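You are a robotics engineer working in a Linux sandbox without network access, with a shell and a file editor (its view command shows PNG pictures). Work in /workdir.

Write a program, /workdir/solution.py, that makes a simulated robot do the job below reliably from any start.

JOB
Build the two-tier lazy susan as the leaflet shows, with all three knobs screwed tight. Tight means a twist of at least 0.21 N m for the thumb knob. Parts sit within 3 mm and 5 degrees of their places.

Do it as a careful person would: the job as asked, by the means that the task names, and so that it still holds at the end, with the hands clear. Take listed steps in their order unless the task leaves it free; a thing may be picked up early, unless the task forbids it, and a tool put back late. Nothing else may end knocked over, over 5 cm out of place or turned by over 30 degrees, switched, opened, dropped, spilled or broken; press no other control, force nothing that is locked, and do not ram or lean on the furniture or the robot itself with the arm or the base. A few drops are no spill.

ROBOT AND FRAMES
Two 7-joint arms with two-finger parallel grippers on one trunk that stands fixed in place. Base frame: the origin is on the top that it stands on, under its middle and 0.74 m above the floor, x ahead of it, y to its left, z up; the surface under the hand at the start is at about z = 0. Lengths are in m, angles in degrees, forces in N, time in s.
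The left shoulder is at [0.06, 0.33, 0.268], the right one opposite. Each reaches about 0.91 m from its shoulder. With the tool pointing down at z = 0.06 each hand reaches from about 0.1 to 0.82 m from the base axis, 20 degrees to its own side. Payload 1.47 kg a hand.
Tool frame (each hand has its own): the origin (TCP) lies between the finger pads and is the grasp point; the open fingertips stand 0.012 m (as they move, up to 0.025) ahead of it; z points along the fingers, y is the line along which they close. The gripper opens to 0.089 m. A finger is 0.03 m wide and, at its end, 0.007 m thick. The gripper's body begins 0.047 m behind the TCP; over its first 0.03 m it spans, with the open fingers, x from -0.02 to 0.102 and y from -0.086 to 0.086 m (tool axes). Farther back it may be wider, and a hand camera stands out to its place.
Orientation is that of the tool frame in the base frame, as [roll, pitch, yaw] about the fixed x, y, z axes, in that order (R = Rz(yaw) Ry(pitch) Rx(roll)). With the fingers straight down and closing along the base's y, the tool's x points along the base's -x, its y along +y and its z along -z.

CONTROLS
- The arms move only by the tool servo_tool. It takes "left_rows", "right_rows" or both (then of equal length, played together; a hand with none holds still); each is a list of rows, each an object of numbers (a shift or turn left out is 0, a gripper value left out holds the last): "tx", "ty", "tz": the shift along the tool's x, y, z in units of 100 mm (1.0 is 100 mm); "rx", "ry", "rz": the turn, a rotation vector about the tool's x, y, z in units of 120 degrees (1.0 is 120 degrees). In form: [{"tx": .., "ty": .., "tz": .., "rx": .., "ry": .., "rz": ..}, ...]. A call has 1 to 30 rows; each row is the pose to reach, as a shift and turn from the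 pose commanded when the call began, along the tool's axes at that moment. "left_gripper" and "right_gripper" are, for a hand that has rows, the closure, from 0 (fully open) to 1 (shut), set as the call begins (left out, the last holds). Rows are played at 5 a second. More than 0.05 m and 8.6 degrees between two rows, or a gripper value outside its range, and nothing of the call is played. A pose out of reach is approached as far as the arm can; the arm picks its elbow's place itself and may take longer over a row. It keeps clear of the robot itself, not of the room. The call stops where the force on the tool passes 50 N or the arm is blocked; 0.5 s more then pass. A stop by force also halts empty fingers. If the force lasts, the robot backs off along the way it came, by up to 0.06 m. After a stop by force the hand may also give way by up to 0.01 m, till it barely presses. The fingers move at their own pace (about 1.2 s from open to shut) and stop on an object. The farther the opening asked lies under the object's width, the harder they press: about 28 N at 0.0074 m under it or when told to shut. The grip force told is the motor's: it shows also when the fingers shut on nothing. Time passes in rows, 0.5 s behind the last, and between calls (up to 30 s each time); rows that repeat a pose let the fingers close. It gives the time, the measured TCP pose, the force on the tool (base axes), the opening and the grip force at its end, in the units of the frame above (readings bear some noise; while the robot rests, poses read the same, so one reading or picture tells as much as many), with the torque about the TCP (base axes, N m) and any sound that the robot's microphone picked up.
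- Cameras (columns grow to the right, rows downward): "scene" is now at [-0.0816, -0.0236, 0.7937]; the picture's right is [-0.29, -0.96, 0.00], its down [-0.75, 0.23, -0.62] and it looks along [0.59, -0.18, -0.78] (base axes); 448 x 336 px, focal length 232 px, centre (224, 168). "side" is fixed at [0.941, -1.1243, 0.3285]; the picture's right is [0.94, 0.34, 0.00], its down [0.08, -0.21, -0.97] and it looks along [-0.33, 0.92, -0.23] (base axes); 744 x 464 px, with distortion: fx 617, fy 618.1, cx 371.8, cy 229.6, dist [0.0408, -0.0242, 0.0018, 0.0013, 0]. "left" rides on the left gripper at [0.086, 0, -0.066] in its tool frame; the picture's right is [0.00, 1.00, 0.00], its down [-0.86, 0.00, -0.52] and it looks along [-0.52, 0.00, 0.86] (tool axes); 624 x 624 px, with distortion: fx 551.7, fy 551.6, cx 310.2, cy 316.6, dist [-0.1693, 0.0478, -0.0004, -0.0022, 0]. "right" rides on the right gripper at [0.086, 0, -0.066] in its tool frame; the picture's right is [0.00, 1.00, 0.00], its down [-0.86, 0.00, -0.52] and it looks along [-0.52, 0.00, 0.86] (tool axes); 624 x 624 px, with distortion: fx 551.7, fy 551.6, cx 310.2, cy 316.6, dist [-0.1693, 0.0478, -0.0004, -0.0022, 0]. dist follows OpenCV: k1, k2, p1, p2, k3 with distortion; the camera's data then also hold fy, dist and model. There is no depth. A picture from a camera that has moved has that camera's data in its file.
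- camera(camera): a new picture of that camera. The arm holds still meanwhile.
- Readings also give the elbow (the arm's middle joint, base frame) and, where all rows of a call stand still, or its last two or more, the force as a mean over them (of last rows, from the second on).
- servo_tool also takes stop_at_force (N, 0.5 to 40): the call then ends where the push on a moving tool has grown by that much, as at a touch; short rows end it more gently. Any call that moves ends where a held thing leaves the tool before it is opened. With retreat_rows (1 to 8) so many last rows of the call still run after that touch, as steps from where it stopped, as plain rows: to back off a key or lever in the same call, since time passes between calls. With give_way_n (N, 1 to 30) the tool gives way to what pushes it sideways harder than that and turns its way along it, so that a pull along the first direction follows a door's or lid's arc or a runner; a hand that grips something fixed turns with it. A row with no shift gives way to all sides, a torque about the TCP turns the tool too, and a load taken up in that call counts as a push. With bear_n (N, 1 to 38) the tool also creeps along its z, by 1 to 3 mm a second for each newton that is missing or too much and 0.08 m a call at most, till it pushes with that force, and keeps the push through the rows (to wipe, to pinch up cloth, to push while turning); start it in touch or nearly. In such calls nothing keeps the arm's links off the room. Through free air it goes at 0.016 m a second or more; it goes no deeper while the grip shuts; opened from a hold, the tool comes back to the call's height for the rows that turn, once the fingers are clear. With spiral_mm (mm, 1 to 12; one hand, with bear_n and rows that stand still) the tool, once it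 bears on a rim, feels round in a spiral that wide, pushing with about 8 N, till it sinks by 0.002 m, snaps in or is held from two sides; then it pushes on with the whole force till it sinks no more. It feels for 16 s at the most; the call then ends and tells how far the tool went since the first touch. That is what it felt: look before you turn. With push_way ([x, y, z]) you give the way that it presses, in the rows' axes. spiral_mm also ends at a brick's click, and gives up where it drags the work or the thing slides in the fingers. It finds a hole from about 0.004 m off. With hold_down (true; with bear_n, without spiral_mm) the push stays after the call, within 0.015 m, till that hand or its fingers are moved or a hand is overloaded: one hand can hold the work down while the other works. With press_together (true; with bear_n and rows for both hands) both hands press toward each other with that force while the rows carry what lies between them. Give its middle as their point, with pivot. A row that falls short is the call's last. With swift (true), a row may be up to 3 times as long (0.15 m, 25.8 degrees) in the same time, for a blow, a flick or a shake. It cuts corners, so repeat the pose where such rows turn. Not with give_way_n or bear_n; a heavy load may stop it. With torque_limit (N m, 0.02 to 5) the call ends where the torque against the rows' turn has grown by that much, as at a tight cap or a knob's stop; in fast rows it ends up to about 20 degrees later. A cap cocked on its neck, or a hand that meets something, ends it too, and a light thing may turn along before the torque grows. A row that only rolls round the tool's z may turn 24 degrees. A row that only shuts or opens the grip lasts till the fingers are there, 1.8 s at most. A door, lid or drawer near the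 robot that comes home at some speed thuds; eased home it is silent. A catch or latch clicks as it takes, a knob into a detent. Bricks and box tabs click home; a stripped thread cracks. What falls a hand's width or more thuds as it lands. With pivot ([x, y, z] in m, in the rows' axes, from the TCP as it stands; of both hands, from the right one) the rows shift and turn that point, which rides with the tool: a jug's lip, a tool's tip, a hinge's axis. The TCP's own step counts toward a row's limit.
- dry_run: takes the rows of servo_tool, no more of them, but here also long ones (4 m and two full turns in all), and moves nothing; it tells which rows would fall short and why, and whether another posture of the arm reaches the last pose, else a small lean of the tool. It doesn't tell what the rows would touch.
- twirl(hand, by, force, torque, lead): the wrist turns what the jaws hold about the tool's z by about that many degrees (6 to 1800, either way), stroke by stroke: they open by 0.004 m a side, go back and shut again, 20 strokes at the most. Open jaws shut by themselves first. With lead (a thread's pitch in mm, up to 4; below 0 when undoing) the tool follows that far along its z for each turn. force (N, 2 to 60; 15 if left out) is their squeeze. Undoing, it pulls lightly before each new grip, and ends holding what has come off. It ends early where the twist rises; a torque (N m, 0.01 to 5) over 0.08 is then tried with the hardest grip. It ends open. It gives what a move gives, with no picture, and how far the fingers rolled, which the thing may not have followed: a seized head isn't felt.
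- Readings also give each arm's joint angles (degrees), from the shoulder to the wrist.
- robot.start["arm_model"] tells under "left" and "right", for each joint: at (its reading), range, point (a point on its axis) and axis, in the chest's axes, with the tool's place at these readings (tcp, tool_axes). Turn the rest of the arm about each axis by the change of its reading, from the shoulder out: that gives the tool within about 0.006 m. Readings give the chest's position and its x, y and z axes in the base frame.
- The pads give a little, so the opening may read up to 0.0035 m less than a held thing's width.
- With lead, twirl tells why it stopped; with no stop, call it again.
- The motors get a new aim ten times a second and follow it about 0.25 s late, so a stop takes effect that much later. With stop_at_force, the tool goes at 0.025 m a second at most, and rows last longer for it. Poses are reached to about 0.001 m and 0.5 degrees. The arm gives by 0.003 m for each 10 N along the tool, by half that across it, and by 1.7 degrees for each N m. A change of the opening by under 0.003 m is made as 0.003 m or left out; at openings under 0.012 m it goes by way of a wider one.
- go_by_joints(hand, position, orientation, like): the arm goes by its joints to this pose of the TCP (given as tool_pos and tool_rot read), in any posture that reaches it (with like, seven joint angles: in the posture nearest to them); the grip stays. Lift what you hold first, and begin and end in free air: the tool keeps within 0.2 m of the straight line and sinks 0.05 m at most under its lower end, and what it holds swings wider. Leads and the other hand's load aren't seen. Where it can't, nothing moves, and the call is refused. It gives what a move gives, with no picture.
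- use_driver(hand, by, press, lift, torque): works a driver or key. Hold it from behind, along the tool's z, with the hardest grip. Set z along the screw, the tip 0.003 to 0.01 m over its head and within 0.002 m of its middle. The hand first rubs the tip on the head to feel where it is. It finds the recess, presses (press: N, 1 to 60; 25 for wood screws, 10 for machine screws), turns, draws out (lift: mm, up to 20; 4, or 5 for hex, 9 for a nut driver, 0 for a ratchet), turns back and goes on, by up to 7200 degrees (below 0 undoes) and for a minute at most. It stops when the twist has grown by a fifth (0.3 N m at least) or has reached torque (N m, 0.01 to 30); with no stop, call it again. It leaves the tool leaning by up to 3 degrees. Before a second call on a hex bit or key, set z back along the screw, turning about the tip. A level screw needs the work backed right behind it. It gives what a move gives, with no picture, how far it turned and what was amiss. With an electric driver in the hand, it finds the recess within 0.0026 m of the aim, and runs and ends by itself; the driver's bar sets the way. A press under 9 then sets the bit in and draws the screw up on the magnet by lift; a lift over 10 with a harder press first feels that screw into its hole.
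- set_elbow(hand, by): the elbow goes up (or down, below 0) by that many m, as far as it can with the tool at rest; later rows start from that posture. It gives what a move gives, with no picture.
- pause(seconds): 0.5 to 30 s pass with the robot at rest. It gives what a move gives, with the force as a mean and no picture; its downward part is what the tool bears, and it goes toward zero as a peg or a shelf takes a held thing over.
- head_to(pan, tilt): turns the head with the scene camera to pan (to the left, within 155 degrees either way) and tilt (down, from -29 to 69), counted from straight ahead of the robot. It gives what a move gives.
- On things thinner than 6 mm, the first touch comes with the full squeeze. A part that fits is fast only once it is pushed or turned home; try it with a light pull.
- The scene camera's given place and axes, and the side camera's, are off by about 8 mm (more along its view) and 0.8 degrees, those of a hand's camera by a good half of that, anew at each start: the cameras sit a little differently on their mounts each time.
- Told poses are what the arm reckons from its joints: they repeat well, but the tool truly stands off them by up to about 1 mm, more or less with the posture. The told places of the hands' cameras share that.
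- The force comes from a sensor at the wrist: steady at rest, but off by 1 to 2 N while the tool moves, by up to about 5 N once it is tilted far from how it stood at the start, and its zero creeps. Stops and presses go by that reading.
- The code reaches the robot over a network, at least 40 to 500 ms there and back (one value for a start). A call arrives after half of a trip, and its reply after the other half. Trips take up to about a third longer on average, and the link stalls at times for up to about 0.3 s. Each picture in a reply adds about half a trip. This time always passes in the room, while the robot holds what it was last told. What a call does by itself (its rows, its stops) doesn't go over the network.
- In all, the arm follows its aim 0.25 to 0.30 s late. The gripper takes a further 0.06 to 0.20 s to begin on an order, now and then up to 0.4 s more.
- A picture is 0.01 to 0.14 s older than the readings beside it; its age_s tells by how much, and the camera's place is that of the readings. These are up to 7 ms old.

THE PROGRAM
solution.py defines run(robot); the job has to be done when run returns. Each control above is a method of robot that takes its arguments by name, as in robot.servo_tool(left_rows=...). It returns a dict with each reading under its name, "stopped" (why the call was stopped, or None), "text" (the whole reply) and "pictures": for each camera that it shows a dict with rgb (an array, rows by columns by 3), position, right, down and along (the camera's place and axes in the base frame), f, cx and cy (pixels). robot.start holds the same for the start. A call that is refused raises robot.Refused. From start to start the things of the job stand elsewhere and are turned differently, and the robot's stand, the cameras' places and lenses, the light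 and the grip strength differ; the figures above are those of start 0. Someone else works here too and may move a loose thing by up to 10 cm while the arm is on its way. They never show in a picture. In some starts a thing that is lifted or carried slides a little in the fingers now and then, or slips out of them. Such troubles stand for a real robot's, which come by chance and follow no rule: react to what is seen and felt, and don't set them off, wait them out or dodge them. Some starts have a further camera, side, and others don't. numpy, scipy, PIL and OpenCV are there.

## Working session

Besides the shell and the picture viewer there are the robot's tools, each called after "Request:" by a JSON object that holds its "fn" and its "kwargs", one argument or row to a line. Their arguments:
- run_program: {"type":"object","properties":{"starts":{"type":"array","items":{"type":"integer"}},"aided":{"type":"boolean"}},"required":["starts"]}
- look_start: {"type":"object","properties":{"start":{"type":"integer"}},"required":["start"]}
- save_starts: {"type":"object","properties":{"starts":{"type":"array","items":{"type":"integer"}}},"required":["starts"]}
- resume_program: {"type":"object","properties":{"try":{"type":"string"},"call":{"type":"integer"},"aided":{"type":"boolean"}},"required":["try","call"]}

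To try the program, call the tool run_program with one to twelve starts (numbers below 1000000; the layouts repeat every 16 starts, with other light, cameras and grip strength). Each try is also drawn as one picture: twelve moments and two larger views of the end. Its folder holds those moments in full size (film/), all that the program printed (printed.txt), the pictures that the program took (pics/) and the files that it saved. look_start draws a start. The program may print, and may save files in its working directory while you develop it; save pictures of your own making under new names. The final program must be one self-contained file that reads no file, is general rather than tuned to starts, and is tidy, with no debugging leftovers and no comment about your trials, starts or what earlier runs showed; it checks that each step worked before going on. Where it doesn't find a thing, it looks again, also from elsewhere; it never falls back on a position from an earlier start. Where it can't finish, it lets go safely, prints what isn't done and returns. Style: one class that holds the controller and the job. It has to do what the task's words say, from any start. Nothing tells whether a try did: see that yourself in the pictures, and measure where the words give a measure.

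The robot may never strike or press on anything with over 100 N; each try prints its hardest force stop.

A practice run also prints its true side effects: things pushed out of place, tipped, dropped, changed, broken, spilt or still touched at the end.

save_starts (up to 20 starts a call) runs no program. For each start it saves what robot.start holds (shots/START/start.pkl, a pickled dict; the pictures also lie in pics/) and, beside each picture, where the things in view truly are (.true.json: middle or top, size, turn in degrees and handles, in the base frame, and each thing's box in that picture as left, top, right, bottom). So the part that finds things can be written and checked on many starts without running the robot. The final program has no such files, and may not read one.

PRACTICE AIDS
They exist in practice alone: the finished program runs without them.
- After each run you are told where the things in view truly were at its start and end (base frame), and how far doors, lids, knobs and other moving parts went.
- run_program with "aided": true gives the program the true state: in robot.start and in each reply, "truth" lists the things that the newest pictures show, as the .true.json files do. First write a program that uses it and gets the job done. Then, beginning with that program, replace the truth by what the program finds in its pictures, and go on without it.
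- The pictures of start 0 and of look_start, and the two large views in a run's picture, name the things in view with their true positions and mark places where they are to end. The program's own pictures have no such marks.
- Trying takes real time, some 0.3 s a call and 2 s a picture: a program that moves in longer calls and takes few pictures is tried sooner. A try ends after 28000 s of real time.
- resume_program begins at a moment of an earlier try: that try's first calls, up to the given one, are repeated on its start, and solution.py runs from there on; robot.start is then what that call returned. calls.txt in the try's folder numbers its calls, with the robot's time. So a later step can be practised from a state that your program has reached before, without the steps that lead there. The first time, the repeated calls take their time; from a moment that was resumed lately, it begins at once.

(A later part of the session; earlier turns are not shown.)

View /workdir/runs/017_start18/film.png

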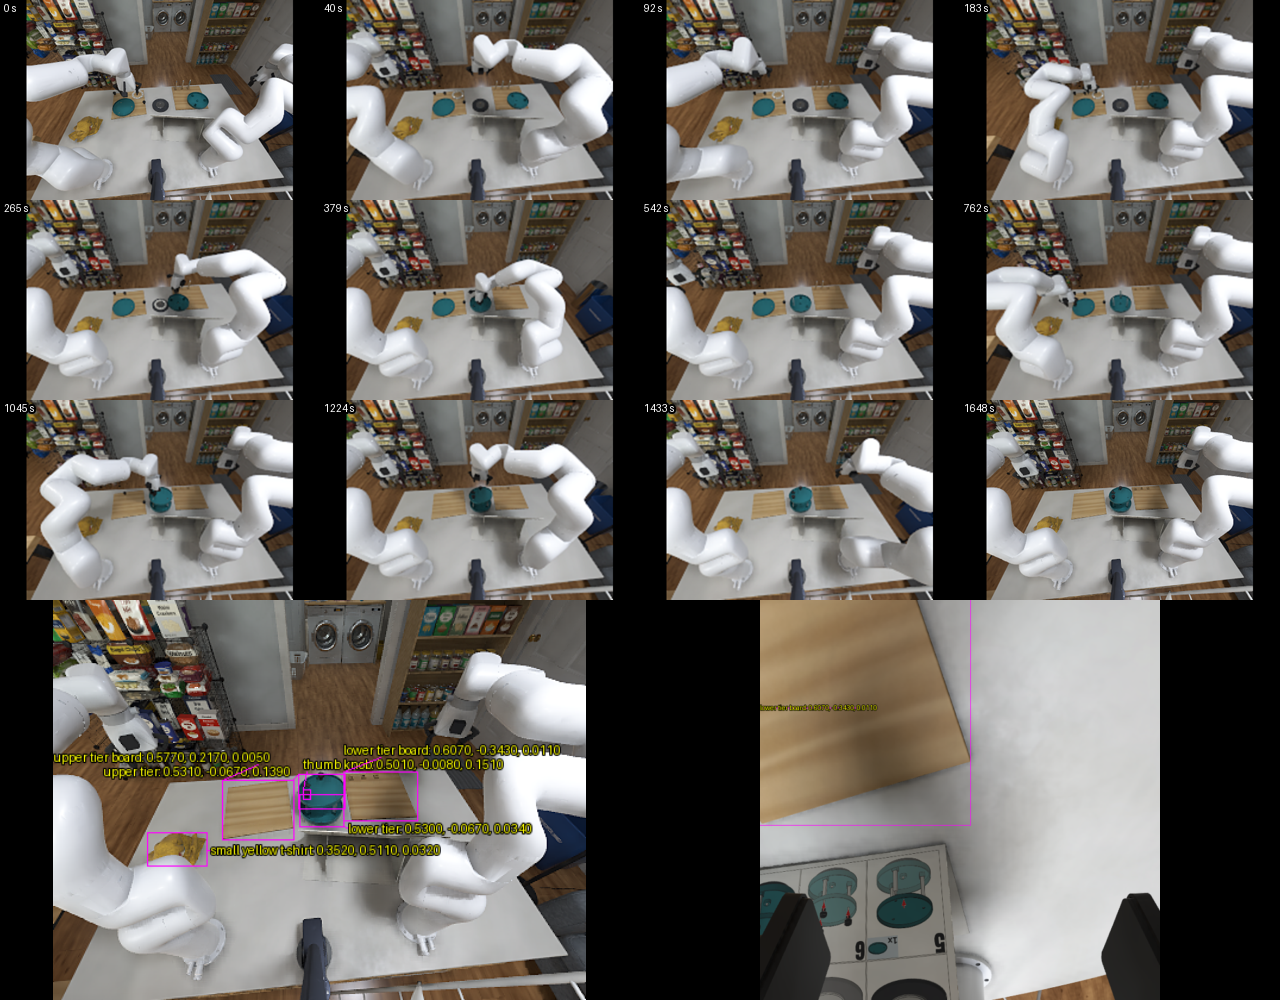

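```bash
cd /workdir && wc -l p1.py p2.py dbg.py && cat mk.sh && cat p1.py
```

```text
  604 p1.py
 1016 p2.py
   76 dbg.py
 1696 total
cd /workdir; cat p1.py p2.py dbg.py > solution.py; python3 -c "import solution"
"""Builds the two-tier lazy susan: ball ring, lower tier, three posts, upper tier, three knobs.

Parts are found by fitting their edges to the hand cameras' pictures. Poses are 4 x 4
matrices in the base frame; a part's own frame has its origin at the middle of its foot.
"""
from collections import namedtuple
from contextlib import suppress
from functools import lru_cache
from itertools import chain, islice, product
from types import SimpleNamespace

import cv2
import numpy as np
from numpy.linalg import inv, norm
from scipy.optimize import least_squares
from scipy.spatial import Delaunay
from scipy.spatial.transform import Rotation

MM = 0.001
DEG = np.pi / 180


# ---------------------------------------------------------------- poses

def shift(x=0.0, y=0.0, z=0.0):
    pose = np.eye(4)
    pose[:3, 3] = x, y, z
    return pose


def frame(position, rotation):
    pose = shift(*position)
    pose[:3, :3] = rotation.as_matrix()
    return pose


def turn(axis, degrees):
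    return frame((0, 0, 0), Rotation.from_euler(axis, degrees, degrees=True))


def twist(vector):
    """The pose, or stack of poses, for a shift followed by a rotation vector."""
    vector = np.asarray(vector, float)
    pose = np.tile(np.eye(4), vector.shape[:-1] + (1, 1))
    pose[..., :3, :3] = Rotation.from_rotvec(vector[..., 3:]).as_matrix()
    pose[..., :3, 3] = vector[..., :3]
    return pose


def apply(pose, points):
    return np.asarray(points) @ np.swapaxes(pose[..., :3, :3], -1, -2) + pose[..., None, :3, 3]


def wrap(degrees, period=360):
    return (degrees + period / 2) % period - period / 2


def yaw_of(pose):
    return np.degrees(np.arctan2(pose[1, 0], pose[0, 0]))


def tilt_of(pose):
    return np.degrees(np.arccos(np.clip(pose[2, 2], -1, 1)))


def levelled(pose):
    return shift(*pose[:3, 3]) @ turn("z", yaw_of(pose))


def apart(a, b):
    """Horizontal distance between two poses."""
    return norm(a[:2, 3] - b[:2, 3])


def angle_between(a, b):
    return np.degrees(np.arccos(np.clip((np.trace(a[:3, :3].T @ b[:3, :3]) - 1) / 2, -1, 1)))


def span(half, step):
    count = round(half / step)
    return np.arange(-count, count + 1) * step


def grid(*axes):
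    return np.stack(np.meshgrid(*axes, indexing="ij"), -1).reshape(-1, len(axes)).astype(float)


# ---------------------------------------------------------------- shapes

Solid = namedtuple("Solid", "radius bore z0 z1 sides x y yaw footless", defaults=(0.0, 0.0, 0.0, False))


def solid(radius, z0, z1, bore=0, sides=0):
    """An upright cylinder, or a prism whose radius is half its width over the flats (mm)."""
    return Solid(radius * MM, bore * MM, z0 * MM, z1 * MM, sides)


STATIONS = [turn("z", angle) @ shift(0.066) for angle in (0, 120, 240)]


def placed(model, poses):
    """Upright copies of a model's solids at these poses."""
    return [shape._replace(x=pose[0, 3], y=pose[1, 3], yaw=yaw_of(pose) * DEG,
                           z0=shape.z0 + pose[2, 3], z1=shape.z1 + pose[2, 3]) for pose in poses for shape in model]


POST_TOP = [solid(5.5, 98, 100, sides=4)._replace(footless=True), solid(2.8, 100, 113.3)]
POST_END = [solid(6, 85, 98, sides=4)._replace(footless=True), *POST_TOP]
MODELS = {
    "base": [solid(75, 0, 11.5), solid(38, 11.5, 16), solid(5, 18, 39)],
    "ring": [solid(55, 1.5, 8.8, bore=38.9)],
    "lower tier": [solid(95, 0, 24, bore=92), solid(94, 0, 4), solid(12, 4, 14, bore=5.2),
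                   *placed([solid(9.3, 4, 22, bore=7.2, sides=4)], STATIONS)],
    "post": [solid(6, 0, 98, sides=4), *POST_TOP],
    "upper tier": [solid(95, 0, 15.8, bore=92), solid(94, 0, 4), *placed([solid(4, 3.9, 4)], STATIONS)],
    "knob": [solid(7.9, 0, 16.7), solid(13.3, 16.7, 29.4)],
}
SEATS = {
    "base": [shift()],
    "ring": [shift(z=0.012)],
    "lower tier": [shift(z=0.022)],
    "post": [station @ shift(z=0.026) for station in STATIONS],
    "upper tier": [shift(z=0.126)],
    "knob": [station @ shift(z=0.130) for station in STATIONS],
}
LEAFLET_LEAN = turn("y", -29)
LEAFLET_DRAWINGS = [(-0.152, 0.063), (-0.051, 0.057), (0.05, 0.076), (0.151, 0.07), (0.05, 0.204), (0.151, 0.178)]

CAMERA_MOUNT = shift(0.0864, 0, -0.0671) @ turn("xyz", (-31.14, 0, 90))


def middle_of(kind):
    return shift(z=max(shape.z1 for shape in MODELS[kind]) / 2)


def fingertip(gap):
    """How far the fingertips stand ahead of the TCP at this opening."""
    return np.sqrt(0.055 ** 2 - (gap / 2 - 0.009) ** 2) - 0.030


def finger_boxes(gap):
    """Boxes (low corner, high corner) round the fingers, in the tool frame."""
    tip, inner = fingertip(gap), gap / 2
    boxes = [((-0.015, inner, tip - 0.021), (0.015, inner + 0.007, tip)),
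             ((-0.015, inner, tip - 0.045), (0.015, inner + 0.013, tip - 0.021)),
             ((-0.018, inner + 0.002, tip - 0.072), (0.018, inner + 0.03, tip - 0.045))]
    return np.sort([np.multiply(box, (1, side, 1)) for box in boxes for side in (1, -1)], axis=1)


def corners(shape, spacing):
    """Points round the lower and the upper end of a solid."""
    count = shape.sides or max(12, int(2 * np.pi * shape.radius / spacing))
    angles = shape.yaw + (np.arange(count) + 0.5) * 2 * np.pi / count
    radius = shape.radius / (np.cos(np.pi / count) if shape.sides else 1)
    ring = np.c_[shape.x + radius * np.cos(angles), shape.y + radius * np.sin(angles)]
    return np.array([np.c_[ring, np.full(count, z)] for z in (shape.z0, shape.z1)])


def inside(model, points, margin=0.15 * MM):
    hit = np.zeros(points.shape[:-1], bool)
    for shape in model:
        level = (points[..., 2] > shape.z0 + margin) & (points[..., 2] < shape.z1 - margin)
        x, y = points[level, 0] - shape.x, points[level, 1] - shape.y
        r = np.hypot(x, y)
        if shape.sides:
            r *= np.cos(wrap(np.arctan2(y, x) - shape.yaw, 2 * np.pi / shape.sides))
        hit[level] |= (r < shape.radius - margin) & (r > shape.bore + margin if shape.bore else True)
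    return hit


def cloud(model, spacing):
    """Points that fill a model."""
    points = np.vstack([grid(shape.x + span(1.5 * shape.radius, spacing), shape.y + span(1.5 * shape.radius, spacing),
                             np.linspace(shape.z0, shape.z1, 2 + int((shape.z1 - shape.z0) / spacing / 2)))
                        for shape in model])
    rims = [np.vstack(corners(shape, spacing)) for shape in model]
    return np.vstack([points[inside(model, points, margin=-0.1 * MM)], *rims])


CLOUDS = {kind: cloud(model, 4 * MM) for kind, model in MODELS.items()}


def wall_edges(shape, radius, eye, spacing):
    """Yields points and tangents along the edges of a solid's outer or inner wall."""
    centre = np.array([shape.x, shape.y, 0])
    if shape.sides:
        half = radius * np.tan(np.pi / shape.sides)
        count = max(2, int(2 * half / spacing))
        faces = shape.yaw + np.arange(shape.sides) * 2 * np.pi / shape.sides
        angles = np.repeat(faces, count)
        along = np.tile(np.linspace(-0.7, 0.7, count) * half, shape.sides)
        uprights, distance = faces + np.pi / shape.sides, np.hypot(radius, half)
    else:
        count = int(np.clip(2 * np.pi * radius / spacing, 10, 120))
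        angles, along = np.arange(count) * 2 * np.pi / count, np.zeros(count)
        dx, dy, _ = eye - centre
        spread = np.arccos(radius / max(radius, np.hypot(dx, dy)))
        uprights = np.arctan2(dy, dx) + np.array([-spread, spread] if radius == shape.radius else [])
        distance = radius
    outward = np.c_[np.cos(angles), np.sin(angles), 0 * angles]
    tangents = np.c_[-np.sin(angles), np.cos(angles), 0 * angles]
    for z in (shape.z0, shape.z1)[shape.footless:]:
        yield centre + radius * outward + along[:, None] * tangents + (0, 0, z), tangents
    count = min(int((shape.z1 - shape.z0) / spacing / 1.5), 16)
    heights = np.linspace(shape.z0, shape.z1, count + 2)[1:-1]
    for angle in uprights:
        yield (centre + grid(distance * np.cos(angle), distance * np.sin(angle), heights),
               np.tile((0, 0, 1.0), (count, 1)))


def outline(model, eye, spacing):
    """Points and tangents of the edges that can be seen from eye, in the model's frame."""
    edges = [edge for shape in model for radius in (shape.radius, shape.bore) if radius
             for edge in wall_edges(shape, radius, eye, spacing)]
    points, tangents = (np.vstack(column) for column in zip(*edges))
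    rays = (eye - points) / norm(eye - points, axis=1, keepdims=True)
    steps = np.r_[0.6:6:0.7, 6:40:2] * MM
    seen = ~inside(model, points[:, None] + rays[:, None] * steps[:, None]).any(1)
    return points[seen], tangents[seen]


# ---------------------------------------------------------------- pictures

def told_pose(picture):
    return frame(picture["position"], Rotation.from_matrix(np.c_[picture["right"], picture["down"], picture["along"]]))


def told_mount(picture, tool):
    """Where the robot takes a hand camera to sit on the tool; offsets within the readings' noise are ignored."""
    offset = (inv(tool @ CAMERA_MOUNT) @ told_pose(picture))[:3, 3]
    return CAMERA_MOUNT @ shift(*offset * (np.abs(offset) > 1.2 * MM))


def make_view(picture, gap, mount, correction):
    """A hand camera's picture with its lens, its pose and the tool's pose."""
    told = told_pose(picture)
    rgb = np.ascontiguousarray(picture["rgb"], np.uint8)
    view = SimpleNamespace(
        rgb=rgb, tone=cv2.GaussianBlur(np.sqrt(rgb.astype(np.float32) + 8), (0, 0), 0.8),
        focal=np.array([picture["f"], picture.get("fy", picture["f"])]),
        centre=np.array([picture["cx"], picture["cy"]]),
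        distortion=np.asarray(picture.get("dist", np.zeros(5)), float),
        told=told, tool=told @ inv(mount), gap=gap, edges=None, dark=None)
    correct_view(view, correction)
    return view


def correct_view(view, correction):
    """Sets the camera's true pose and masks the fingers out."""
    view.pose = view.told @ correction
    view.hidden = np.ones(view.rgb.shape[:2], np.uint8)
    view.hidden[4:-4, 4:-4] = 0
    for low, high in finger_boxes(view.gap):
        paint(view.hidden, view, apply(view.tool, grid(*zip(low, high))), border=4)


def pixels(view, points):
    """Pixels of points given in the camera's own frame."""
    depth = np.maximum(points[..., 2], 0.01)
    x, y = points[..., 0] / depth, points[..., 1] / depth
    k1, k2, p1, p2, k3 = view.distortion
    r2 = np.minimum(x * x + y * y, 1.5)
    radial = 1 + r2 * (k1 + r2 * (k2 + r2 * k3))
    u = x * radial + 2 * p1 * x * y + p2 * (r2 + 2 * x * x)
    v = y * radial + 2 * p2 * x * y + p1 * (r2 + 2 * y * y)
    return np.stack([u, v], -1) * view.focal + view.centre


def project(view, points):
    return pixels(view, apply(inv(view.pose), points))


def on_plane(view, uv, z):
    """The points at height z that these pixels show."""
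    lens = np.vstack([np.c_[np.diag(view.focal), view.centre], (0, 0, 1)])
    xy = cv2.undistortPoints(np.array(uv, float).reshape(-1, 1, 2), lens, view.distortion)[:, 0]
    rays = np.c_[xy, np.ones(len(xy))] @ view.pose[:3, :3].T
    return view.pose[:3, 3] + rays * (z - view.pose[2, 3]) / np.minimum(rays[:, 2:], -0.01)


def nearest(view, uv):
    """Row and column indices of pixels; those outside the picture fall on its hidden border."""
    rows, columns = view.hidden.shape
    return (np.clip(uv[..., 1] + 0.5, 0, rows - 1).astype(int),
            np.clip(uv[..., 0] + 0.5, 0, columns - 1).astype(int))


def paint(mask, view, points, border=0):
    hull = cv2.convexHull(np.clip(project(view, points), -2000, 3000).round().astype(np.int32))
    cv2.fillConvexPoly(mask, hull, 1)
    if border:
        cv2.polylines(mask, [hull], True, 1, 2 * border)


def silhouette(view, kind, pose, border=0):
    mask = np.zeros_like(view.hidden)
    for shape in MODELS[kind]:
        paint(mask, view, apply(pose, np.vstack(corners(shape, 4 * MM))), border)
    return mask


def without(view, things):
    """A copy of the view in which these (kind, pose) things are masked out."""
    masks = [silhouette(view, kind, pose, border=3) for kind, pose in things]
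    return SimpleNamespace(**{**vars(view), "hidden": np.max([view.hidden, *masks], axis=0)})


def colour_mask(view, hues, saturation):
    hsv = cv2.cvtColor(cv2.blur(view.rgb, (5, 5)), cv2.COLOR_RGB2HSV)
    return cv2.inRange(hsv, (hues[0] // 2, int(255 * saturation), 20), (hues[1] // 2, 255, 255)) > 0


def teal_mask(view):
    return colour_mask(view, (130, 215), 0.25)


def round_kernel(size):
    return cv2.getStructuringElement(cv2.MORPH_ELLIPSE, (size, size))


def dark_mask(view):
    """Compact patches that are blacker than their surroundings and not merely teal in shadow."""
    if view.dark is None:
        rgb = cv2.blur(view.rgb, (3, 3)).astype(np.float32)
        greenish = np.maximum(rgb[..., 1] - rgb[..., 0], 0)
        light = rgb.max(2) + 2 * greenish + np.maximum(rgb[..., 0] - rgb[..., 2], 0)
        size = int(0.045 * view.focal[0] / max(view.pose[2, 3] - 0.1, 0.15))
        around = cv2.morphologyEx(light, cv2.MORPH_CLOSE, np.ones((size, size), np.uint8))
        dark = (light < np.minimum(0.57 * around, 160)) & (greenish < 12)
        view.dark = cv2.morphologyEx(dark.astype(np.uint8), cv2.MORPH_OPEN, round_kernel(13))
    return view.dark > view.hidden


def edge_maps(view):
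    """For eight directions, how clearly an edge crosses near each pixel (0 to 255)."""
    if view.edges is None:
        dx, dy = (cv2.Sobel(view.tone, cv2.CV_32F, *order, scale=1 / 8) for order in ((1, 0), (0, 1)))
        xx, xy, yy = (dx * dx).sum(2), (dx * dy).sum(2), (dy * dy).sum(2)
        faint = max(0.08, 2.5 * float(np.sqrt(np.median(xx + yy))))
        ways = [(float(np.cos(a)), float(np.sin(a))) for a in np.arange(8) * np.pi / 8]
        slopes = [np.sqrt(np.abs(xx * c * c + xy * 2 * c * s + yy * s * s)) for c, s in ways]
        maps = []
        for k in range(8):
            clear = np.maximum(slopes[k] - 1.5 * slopes[k - 4], 0) ** 2
            near = cv2.dilate(255 * clear / (clear + faint ** 2), np.ones((3, 3), np.uint8))
            maps.append(cv2.GaussianBlur(near, (0, 0), 1).astype(np.uint8))
        view.edges = np.array(maps)
    return view.edges


# ---------------------------------------------------------------- fitting shapes to pictures

def model_edges(view, model, to_camera):
    """Edge points of a model that face the camera, with their pixels and normals."""
    eye = inv(to_camera)[:3, 3]
    points, tangents = outline(model, eye, 5 * norm(eye) / view.focal[0])
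    uv = pixels(view, apply(to_camera, points))
    along = pixels(view, apply(to_camera, points + 0.1 * MM * tangents)) - uv
    return points, uv, along[:, ::-1] * (-1, 1) / (norm(along, axis=1, keepdims=True) + 1e-12)


def edge_scores(views, model, poses):
    """For a stack of similar poses, the share of the model's edges that the pictures bear out."""
    found, seen = np.zeros(len(poses)), np.zeros(len(poses))
    for view in views:
        to_camera = inv(view.pose) @ poses
        middle = to_camera[len(poses) // 2]
        if norm(middle[:2, 3]) > 0.75 * middle[2, 3] + model[0].radius:
            continue
        points, _, normals = model_edges(view, model, middle)
        if len(points):
            some = slice(None, None, 1 + len(points) // 150)
            ways = np.round(np.arctan2(normals[some, 1], normals[some, 0]) * 8 / np.pi).astype(int) % 8
            at = nearest(view, pixels(view, apply(to_camera, points[some])))
            shown = view.hidden[at] == 0
            found += (edge_maps(view)[(ways, *at)] * shown).mean(1) / 255
            seen += shown.mean(1)
    return found / (seen + 0.3)


def edge_score(views, model, pose):
    return edge_scores(views, model, pose[None])[0]


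def search(views, model, pose, axes, about=None):
    """The best of a grid of shifts and turns of pose, taken in the frame about."""
    about = pose if about is None else about
    poses = about @ twist(grid(*axes)) @ inv(about) @ pose
    return poses[edge_scores(views, model, poses).argmax()]


def find_edges(view, uv, normals, reach):
    """Offset along each normal to the likeliest edge, and that edge's weight (0 to 1)."""
    offsets = span(2 * reach + 1.5, 0.5)
    at = (uv[:, None] + normals[:, None] * offsets[:, None]).astype(np.float32)
    profile = cv2.remap(view.tone, at, None, cv2.INTER_LINEAR, borderMode=cv2.BORDER_REPLICATE)
    slope = norm(profile[:, 2:] - profile[:, :-2], axis=2)
    before, middle, after = slope[:, :-2], slope[:, 1:-1], slope[:, 2:]
    offsets = offsets[2:-2]
    weight = middle ** 2 / (middle ** 2 + 0.2 ** 2)
    merit = ((middle >= before) & (middle > after)) * weight * np.exp(-0.5 * (offsets / reach) ** 2)
    best = np.arange(len(uv)), merit.argmax(1)
    bend = np.minimum(before[best] - 2 * middle[best] + after[best], -1e-6)
    fine = np.clip(0.25 * (before[best] - after[best]) / bend, -0.25, 0.25)
    return offsets[best[1]] + fine, weight[best] * (merit[best] > 0)


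def fit(views, model, pose, freedom, about=None, reach=4):
    """Refines a pose on the pictures' edges; returns it with the share of edges that match.

    freedom is the doubt in the pose along (mm) and round (degrees) the axes of the frame about.
    """
    about = pose if about is None else about
    scale = np.multiply(freedom, [MM] * 3 + [DEG] * 3)
    x, quality = np.zeros(6), 0.0
    for width in np.maximum(reach * 0.7 ** np.arange(7), 1.3):
        trials = about @ twist((x + 1e-3 * np.eye(7, 6, -1)) * scale) @ inv(about) @ pose
        matches = []
        for view in views:
            to_camera = inv(view.pose) @ trials
            points, uv, normals = model_edges(view, model, to_camera[0])
            shown = view.hidden[nearest(view, uv)] == 0
            if shown.sum() > 5:
                points, uv, normals = points[shown], uv[shown], normals[shown]
                slopes = 1e3 * ((pixels(view, apply(to_camera[1:], points)) - uv) * normals).sum(2).T
                matches.append((slopes, *find_edges(view, uv, normals, width)))
        if not matches:
            return pose, 0.0
        slopes, offsets, weights = (np.concatenate(column) for column in zip(*matches))
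        step = np.zeros(6)
        for _ in range(4):
            trust = weights / (1 + ((slopes @ step - offsets) / (0.4 * width)) ** 2) / (1 + width) ** 2
            step = np.linalg.solve(slopes.T * trust @ slopes + np.eye(6), slopes.T * trust @ offsets - x)
        x += step
        quality = float(np.mean(weights * np.exp(-0.5 * (slopes @ step - offsets) ** 2)))
    return about @ twist(x * scale) @ inv(about) @ pose, quality


def sweep(views, model, starts, region, step, count):
    """The best separate places for a model within region (x, y, half depth, half width)."""
    x, y, depth, width = region
    tile = twist(grid(span(12 * step, step), span(12 * step, step), 0, 0, 0, 0))
    peaks = []
    for start, (dx, dy) in product(starts, grid(span(depth, 25 * step), span(width, 25 * step))):
        poses = tile @ shift(x + dx, y + dy) @ start
        scores = edge_scores(views, model, poses)
        peaks.append((scores.max(), poses[scores.argmax()]))
    return distinct(peaks)[:count]


def distinct(rated):
    """The poses of (rating, pose) pairs, best first, without repeats of the same place."""
    kept = []
    for _, pose in sorted(rated, key=lambda pair: -pair[0]):
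        if all(apart(pose, other) > 0.018 for other in kept):
            kept.append(pose)
    return kept


def round_solids(model):
    return [shape for shape in model if not (shape.x or shape.y)]


def fit_disc(views, model, pose, play=0.008, guests=()):
    """Pose of the base, the ring or a tier within play of pose; its match as a whole and at the stations.

    guests are the solids of parts that may or may not stand at the stations.
    """
    plain = round_solids(model)
    marks = model[len(plain):]
    near = span(play, 1.5 * MM)
    level = search(views, plain, pose, (near, near, span(play, 3 * MM), 0, 0, 0))
    found, quality = fit(views, plain, level, (4, 4, 4, 3, 3, 0))
    for about_x, about_y in grid(span(7 * DEG, 7 * DEG), span(7 * DEG, 7 * DEG)):
        if 0.2 < quality < 0.58:
            leaning, _ = fit(views, plain, pose @ twist((0, 0, 0.008, about_x, about_y, 0)), (8, 8, 8, 6, 6, 0), reach=14)
            other = fit(views, plain, leaning, (4, 4, 4, 3, 3, 0))
            found, quality = other if other[1] > quality + 0.08 else (found, quality)
    if not marks:
        return found, quality, quality
    turned = [found @ turn("z", angle) for angle in range(-60, 60, 10)]
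    fine = twist(grid(0, 0, span(1.5 * MM, 1.5 * MM), 0, 0, span(5 * DEG, DEG)))
    scores = np.array([sum(edge_scores(views, shapes, start @ fine).reshape(3, -1).max(0)
                           for shapes in (marks, guests) if shapes) for start in turned])
    coarse, step = np.unravel_index(scores.argmax(), scores.shape)
    return *fit(views, model, turned[coarse] @ fine[step], (2, 2, 2, 2, 2, 1), reach=2), scores.max()


def find_disc(views, model, region, height=0.006):
    """The pose of the base, the ring or a tier within region, or None."""
    rated = []
    for start in sweep(views, round_solids(model), [shift(z=height)], region, 4 * MM, 4):
        if not all(view.hidden[nearest(view, project(view, start[None, :3, 3]))] for view in views):
            pose, *match = fit_disc(views, model, start)
            rated.append((min(match), pose))
    match, pose = max(rated, key=lambda pair: pair[0], default=(0, None))
    return pose if match > 0.48 else None


def standing_posts(views, region):
    """Yields poses of what may be posts that stand upright or lean in their holders."""
    model, near, leans = MODELS["post"], span(3 * MM, MM), span(10 * DEG, DEG)
    starts = [shift(z=0.008) @ turn("z", angle) for angle in (0, 30, 60)]
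    for spot in sweep(views, POST_END, starts, region, 2.5 * MM, 10):
        tops = [search(views, POST_END, spot @ turn("z", angle), (near, near, 2 * near, 0, 0, 0))
                for angle in range(0, 90, 15)]
        top = max(tops, key=lambda pose: edge_score(views, POST_END, pose))
        yield search(views, model, top, (0, 0, 0, leans, leans, 0), top @ shift(z=0.1))


def fallen_posts(views, region):
    """Yields poses of what may be posts on their sides, along straight edges in the pictures."""
    model, middle = MODELS["post"], shift(z=0.05)
    rated = []
    for view, colour in product(views, (0, 2)):
        lines = cv2.createLineSegmentDetector().detect(view.rgb[..., colour].copy())[0]
        for ends in [] if lines is None else lines.reshape(-1, 2, 2):
            a, b = on_plane(view, ends, 0.02)
            if 0.045 < norm(b - a) < 0.12 and np.all(np.abs(a[:2] - region[:2]) < region[2:]):
                lie = turn("yz", (90, np.degrees(np.arctan2(b[1] - a[1], b[0] - a[0])))) @ inv(middle)
                spots = np.array([shift(*on_plane(view, ends, z)[:, :2].mean(0), z - 0.006) for z in np.r_[12:50:3] * MM])
                poses = np.vstack(spots[:, None] @ lie @ twist(grid(0, span(9 * MM, 1.5 * MM), 0, 0, 0, 0)))
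                scores = edge_scores(views, model, poses)
                rated.append((scores.max(), poses[scores.argmax()] @ middle))
    for spot, angle in product(distinct(rated)[:24], (0, 180)):
        spot = spot @ turn("x", angle)
        axes = (span(4 * MM, 2 * MM), span(2 * MM, MM), span(0.032, 2 * MM), 0, span(16 * DEG, 4 * DEG), 0)
        yield search(views, model, spot @ inv(middle), axes, spot)


def post_evidence(views, pose):
    """How well the second-best picture bears out both a whole post and its upper end."""
    scores = [0, 0]
    for view in views:
        if not view.hidden[nearest(view, project(view, apply(pose, grid(0, 0, (0.03, 0.114)))))].any():
            scores.append(min(edge_score([view], model, pose) for model in (MODELS["post"], POST_TOP)))
    return sorted(scores)[-2]


def find_posts(views, candidates, least):
    """Those candidates whose match reaches least, best first."""
    middle = shift(z=0.06)
    rated = []
    for start in candidates:
        pose, quality = fit(views, MODELS["post"], start, (2, 2, 3, 1.5, 1.5, 8), start @ middle, reach=3)
        match = min(quality, 1.2 * post_evidence(views, pose))
        if match > least:
            rated.append((match, levelled(pose @ middle) if tilt_of(pose) < 3.5 else pose @ middle))
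    return [pose @ inv(middle) for pose in distinct(rated)]


def knob_overlap(views, pose):
    """How well a knob at pose covers a black patch in the best three pictures (0 to 1)."""
    shares = []
    for view in views:
        shape = silhouette(view, "knob", pose)
        x, y, width, height = cv2.boundingRect(shape)
        window = np.s_[max(y - height // 4, 0):y + height * 5 // 4, max(x - width // 4, 0):x + width * 5 // 4]
        shown, dark = shape[window] > view.hidden[window], dark_mask(view)[window]
        if shown.sum() > 0.9 * shape[window].sum():
            shares.append((shown & dark).sum() / (shown.sum() + (dark > shown).sum() / 2))
    return sum(sorted(shares)[-3:]) / np.clip(len(shares), 2, 3)


def fit_knob(views, spot):
    """Rating and pose of the knob whose middle is near spot, whether it stands, lies or is upside down."""
    model, near = MODELS["knob"], span(6 * MM, 1.5 * MM)
    rated = []
    for lean in [np.eye(4), turn("y", 180)] + [turn("yz", (82, angle)) for angle in range(0, 360, 30)]:
        pose = search(views, model, spot @ lean @ shift(z=-0.02), (near, near, span(0.016, 2 * MM), 0, 0, 0), spot)
        lying = abs(lean[2, 2]) < 0.5
        pose, quality = fit(views, model, pose, (2, 2, 2, 15 * lying, 12 * lying, 0), pose @ shift(z=0.02))
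        buried = apply(pose, CLOUDS["knob"])[:, 2].min() < -0.005
        rated.append((quality + knob_overlap(views, pose) - buried, pose))
    return max(rated, key=lambda pair: pair[0])


def find_knobs(views, region):
    spots = []
    for view in views:
        _, _, stats, centres = cv2.connectedComponentsWithStats(dark_mask(view).astype(np.uint8))
        for (*_, width, height, area), centre in zip(stats[1:], centres[1:]):
            if area > max(400, 0.35 * max(width, height) ** 2):
                spots += [shift(*on_plane(view, centre, z)[0]) for z in np.r_[8:50:5, 138:160:5] * MM]
    spots = [(knob_overlap(views, spot @ shift(z=-0.02)), spot) for spot in spots
             if np.all(np.abs(spot[:2, 3] - region[:2]) < region[2:])]
    fits = [fit_knob(views, spot) for spot in distinct([pair for pair in spots if pair[0] > 0.5])]
    return distinct([pair for pair in fits if pair[0] > 1.2])


def find_leaflet(views):
    """Pose of the middle of the leaflet's foot, from the teal drawings on it."""
    drawn = np.array([(0, y + dy, z + dz) for y, z in LEAFLET_DRAWINGS
                      for dy, dz in grid((-0.02, 0.02), (-0.02, 0.02))])
    blank = np.vstack([grid(0, span(0.2, 0.05), (0.003, 0.138)), grid(0, span(0.2, 0.1), (0.04, 0.1)),
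                       grid(0, (-0.25, 0.25), (0.05, 0.08, 0.19)), grid(0, (-0.15, -0.05), 0.19)])
    places = grid(np.arange(0.15, 0.55, 0.01), span(0.4, 0.01), 0, 0, 0, span(24 * DEG, 2 * DEG))
    poses = twist(places)
    scores = np.zeros(len(poses))
    for view in views:
        teal = teal_mask(view) & (view.hidden == 0)
        for points, sign in ((drawn, 1), (blank, -1)):
            scores += sign * teal[nearest(view, project(view, apply(poses @ LEAFLET_LEAN, points)))].sum(1)
    return twist(np.average(places, 0, np.exp((scores - scores.max()) / 1.5))) if scores.max() > 10 else None
```

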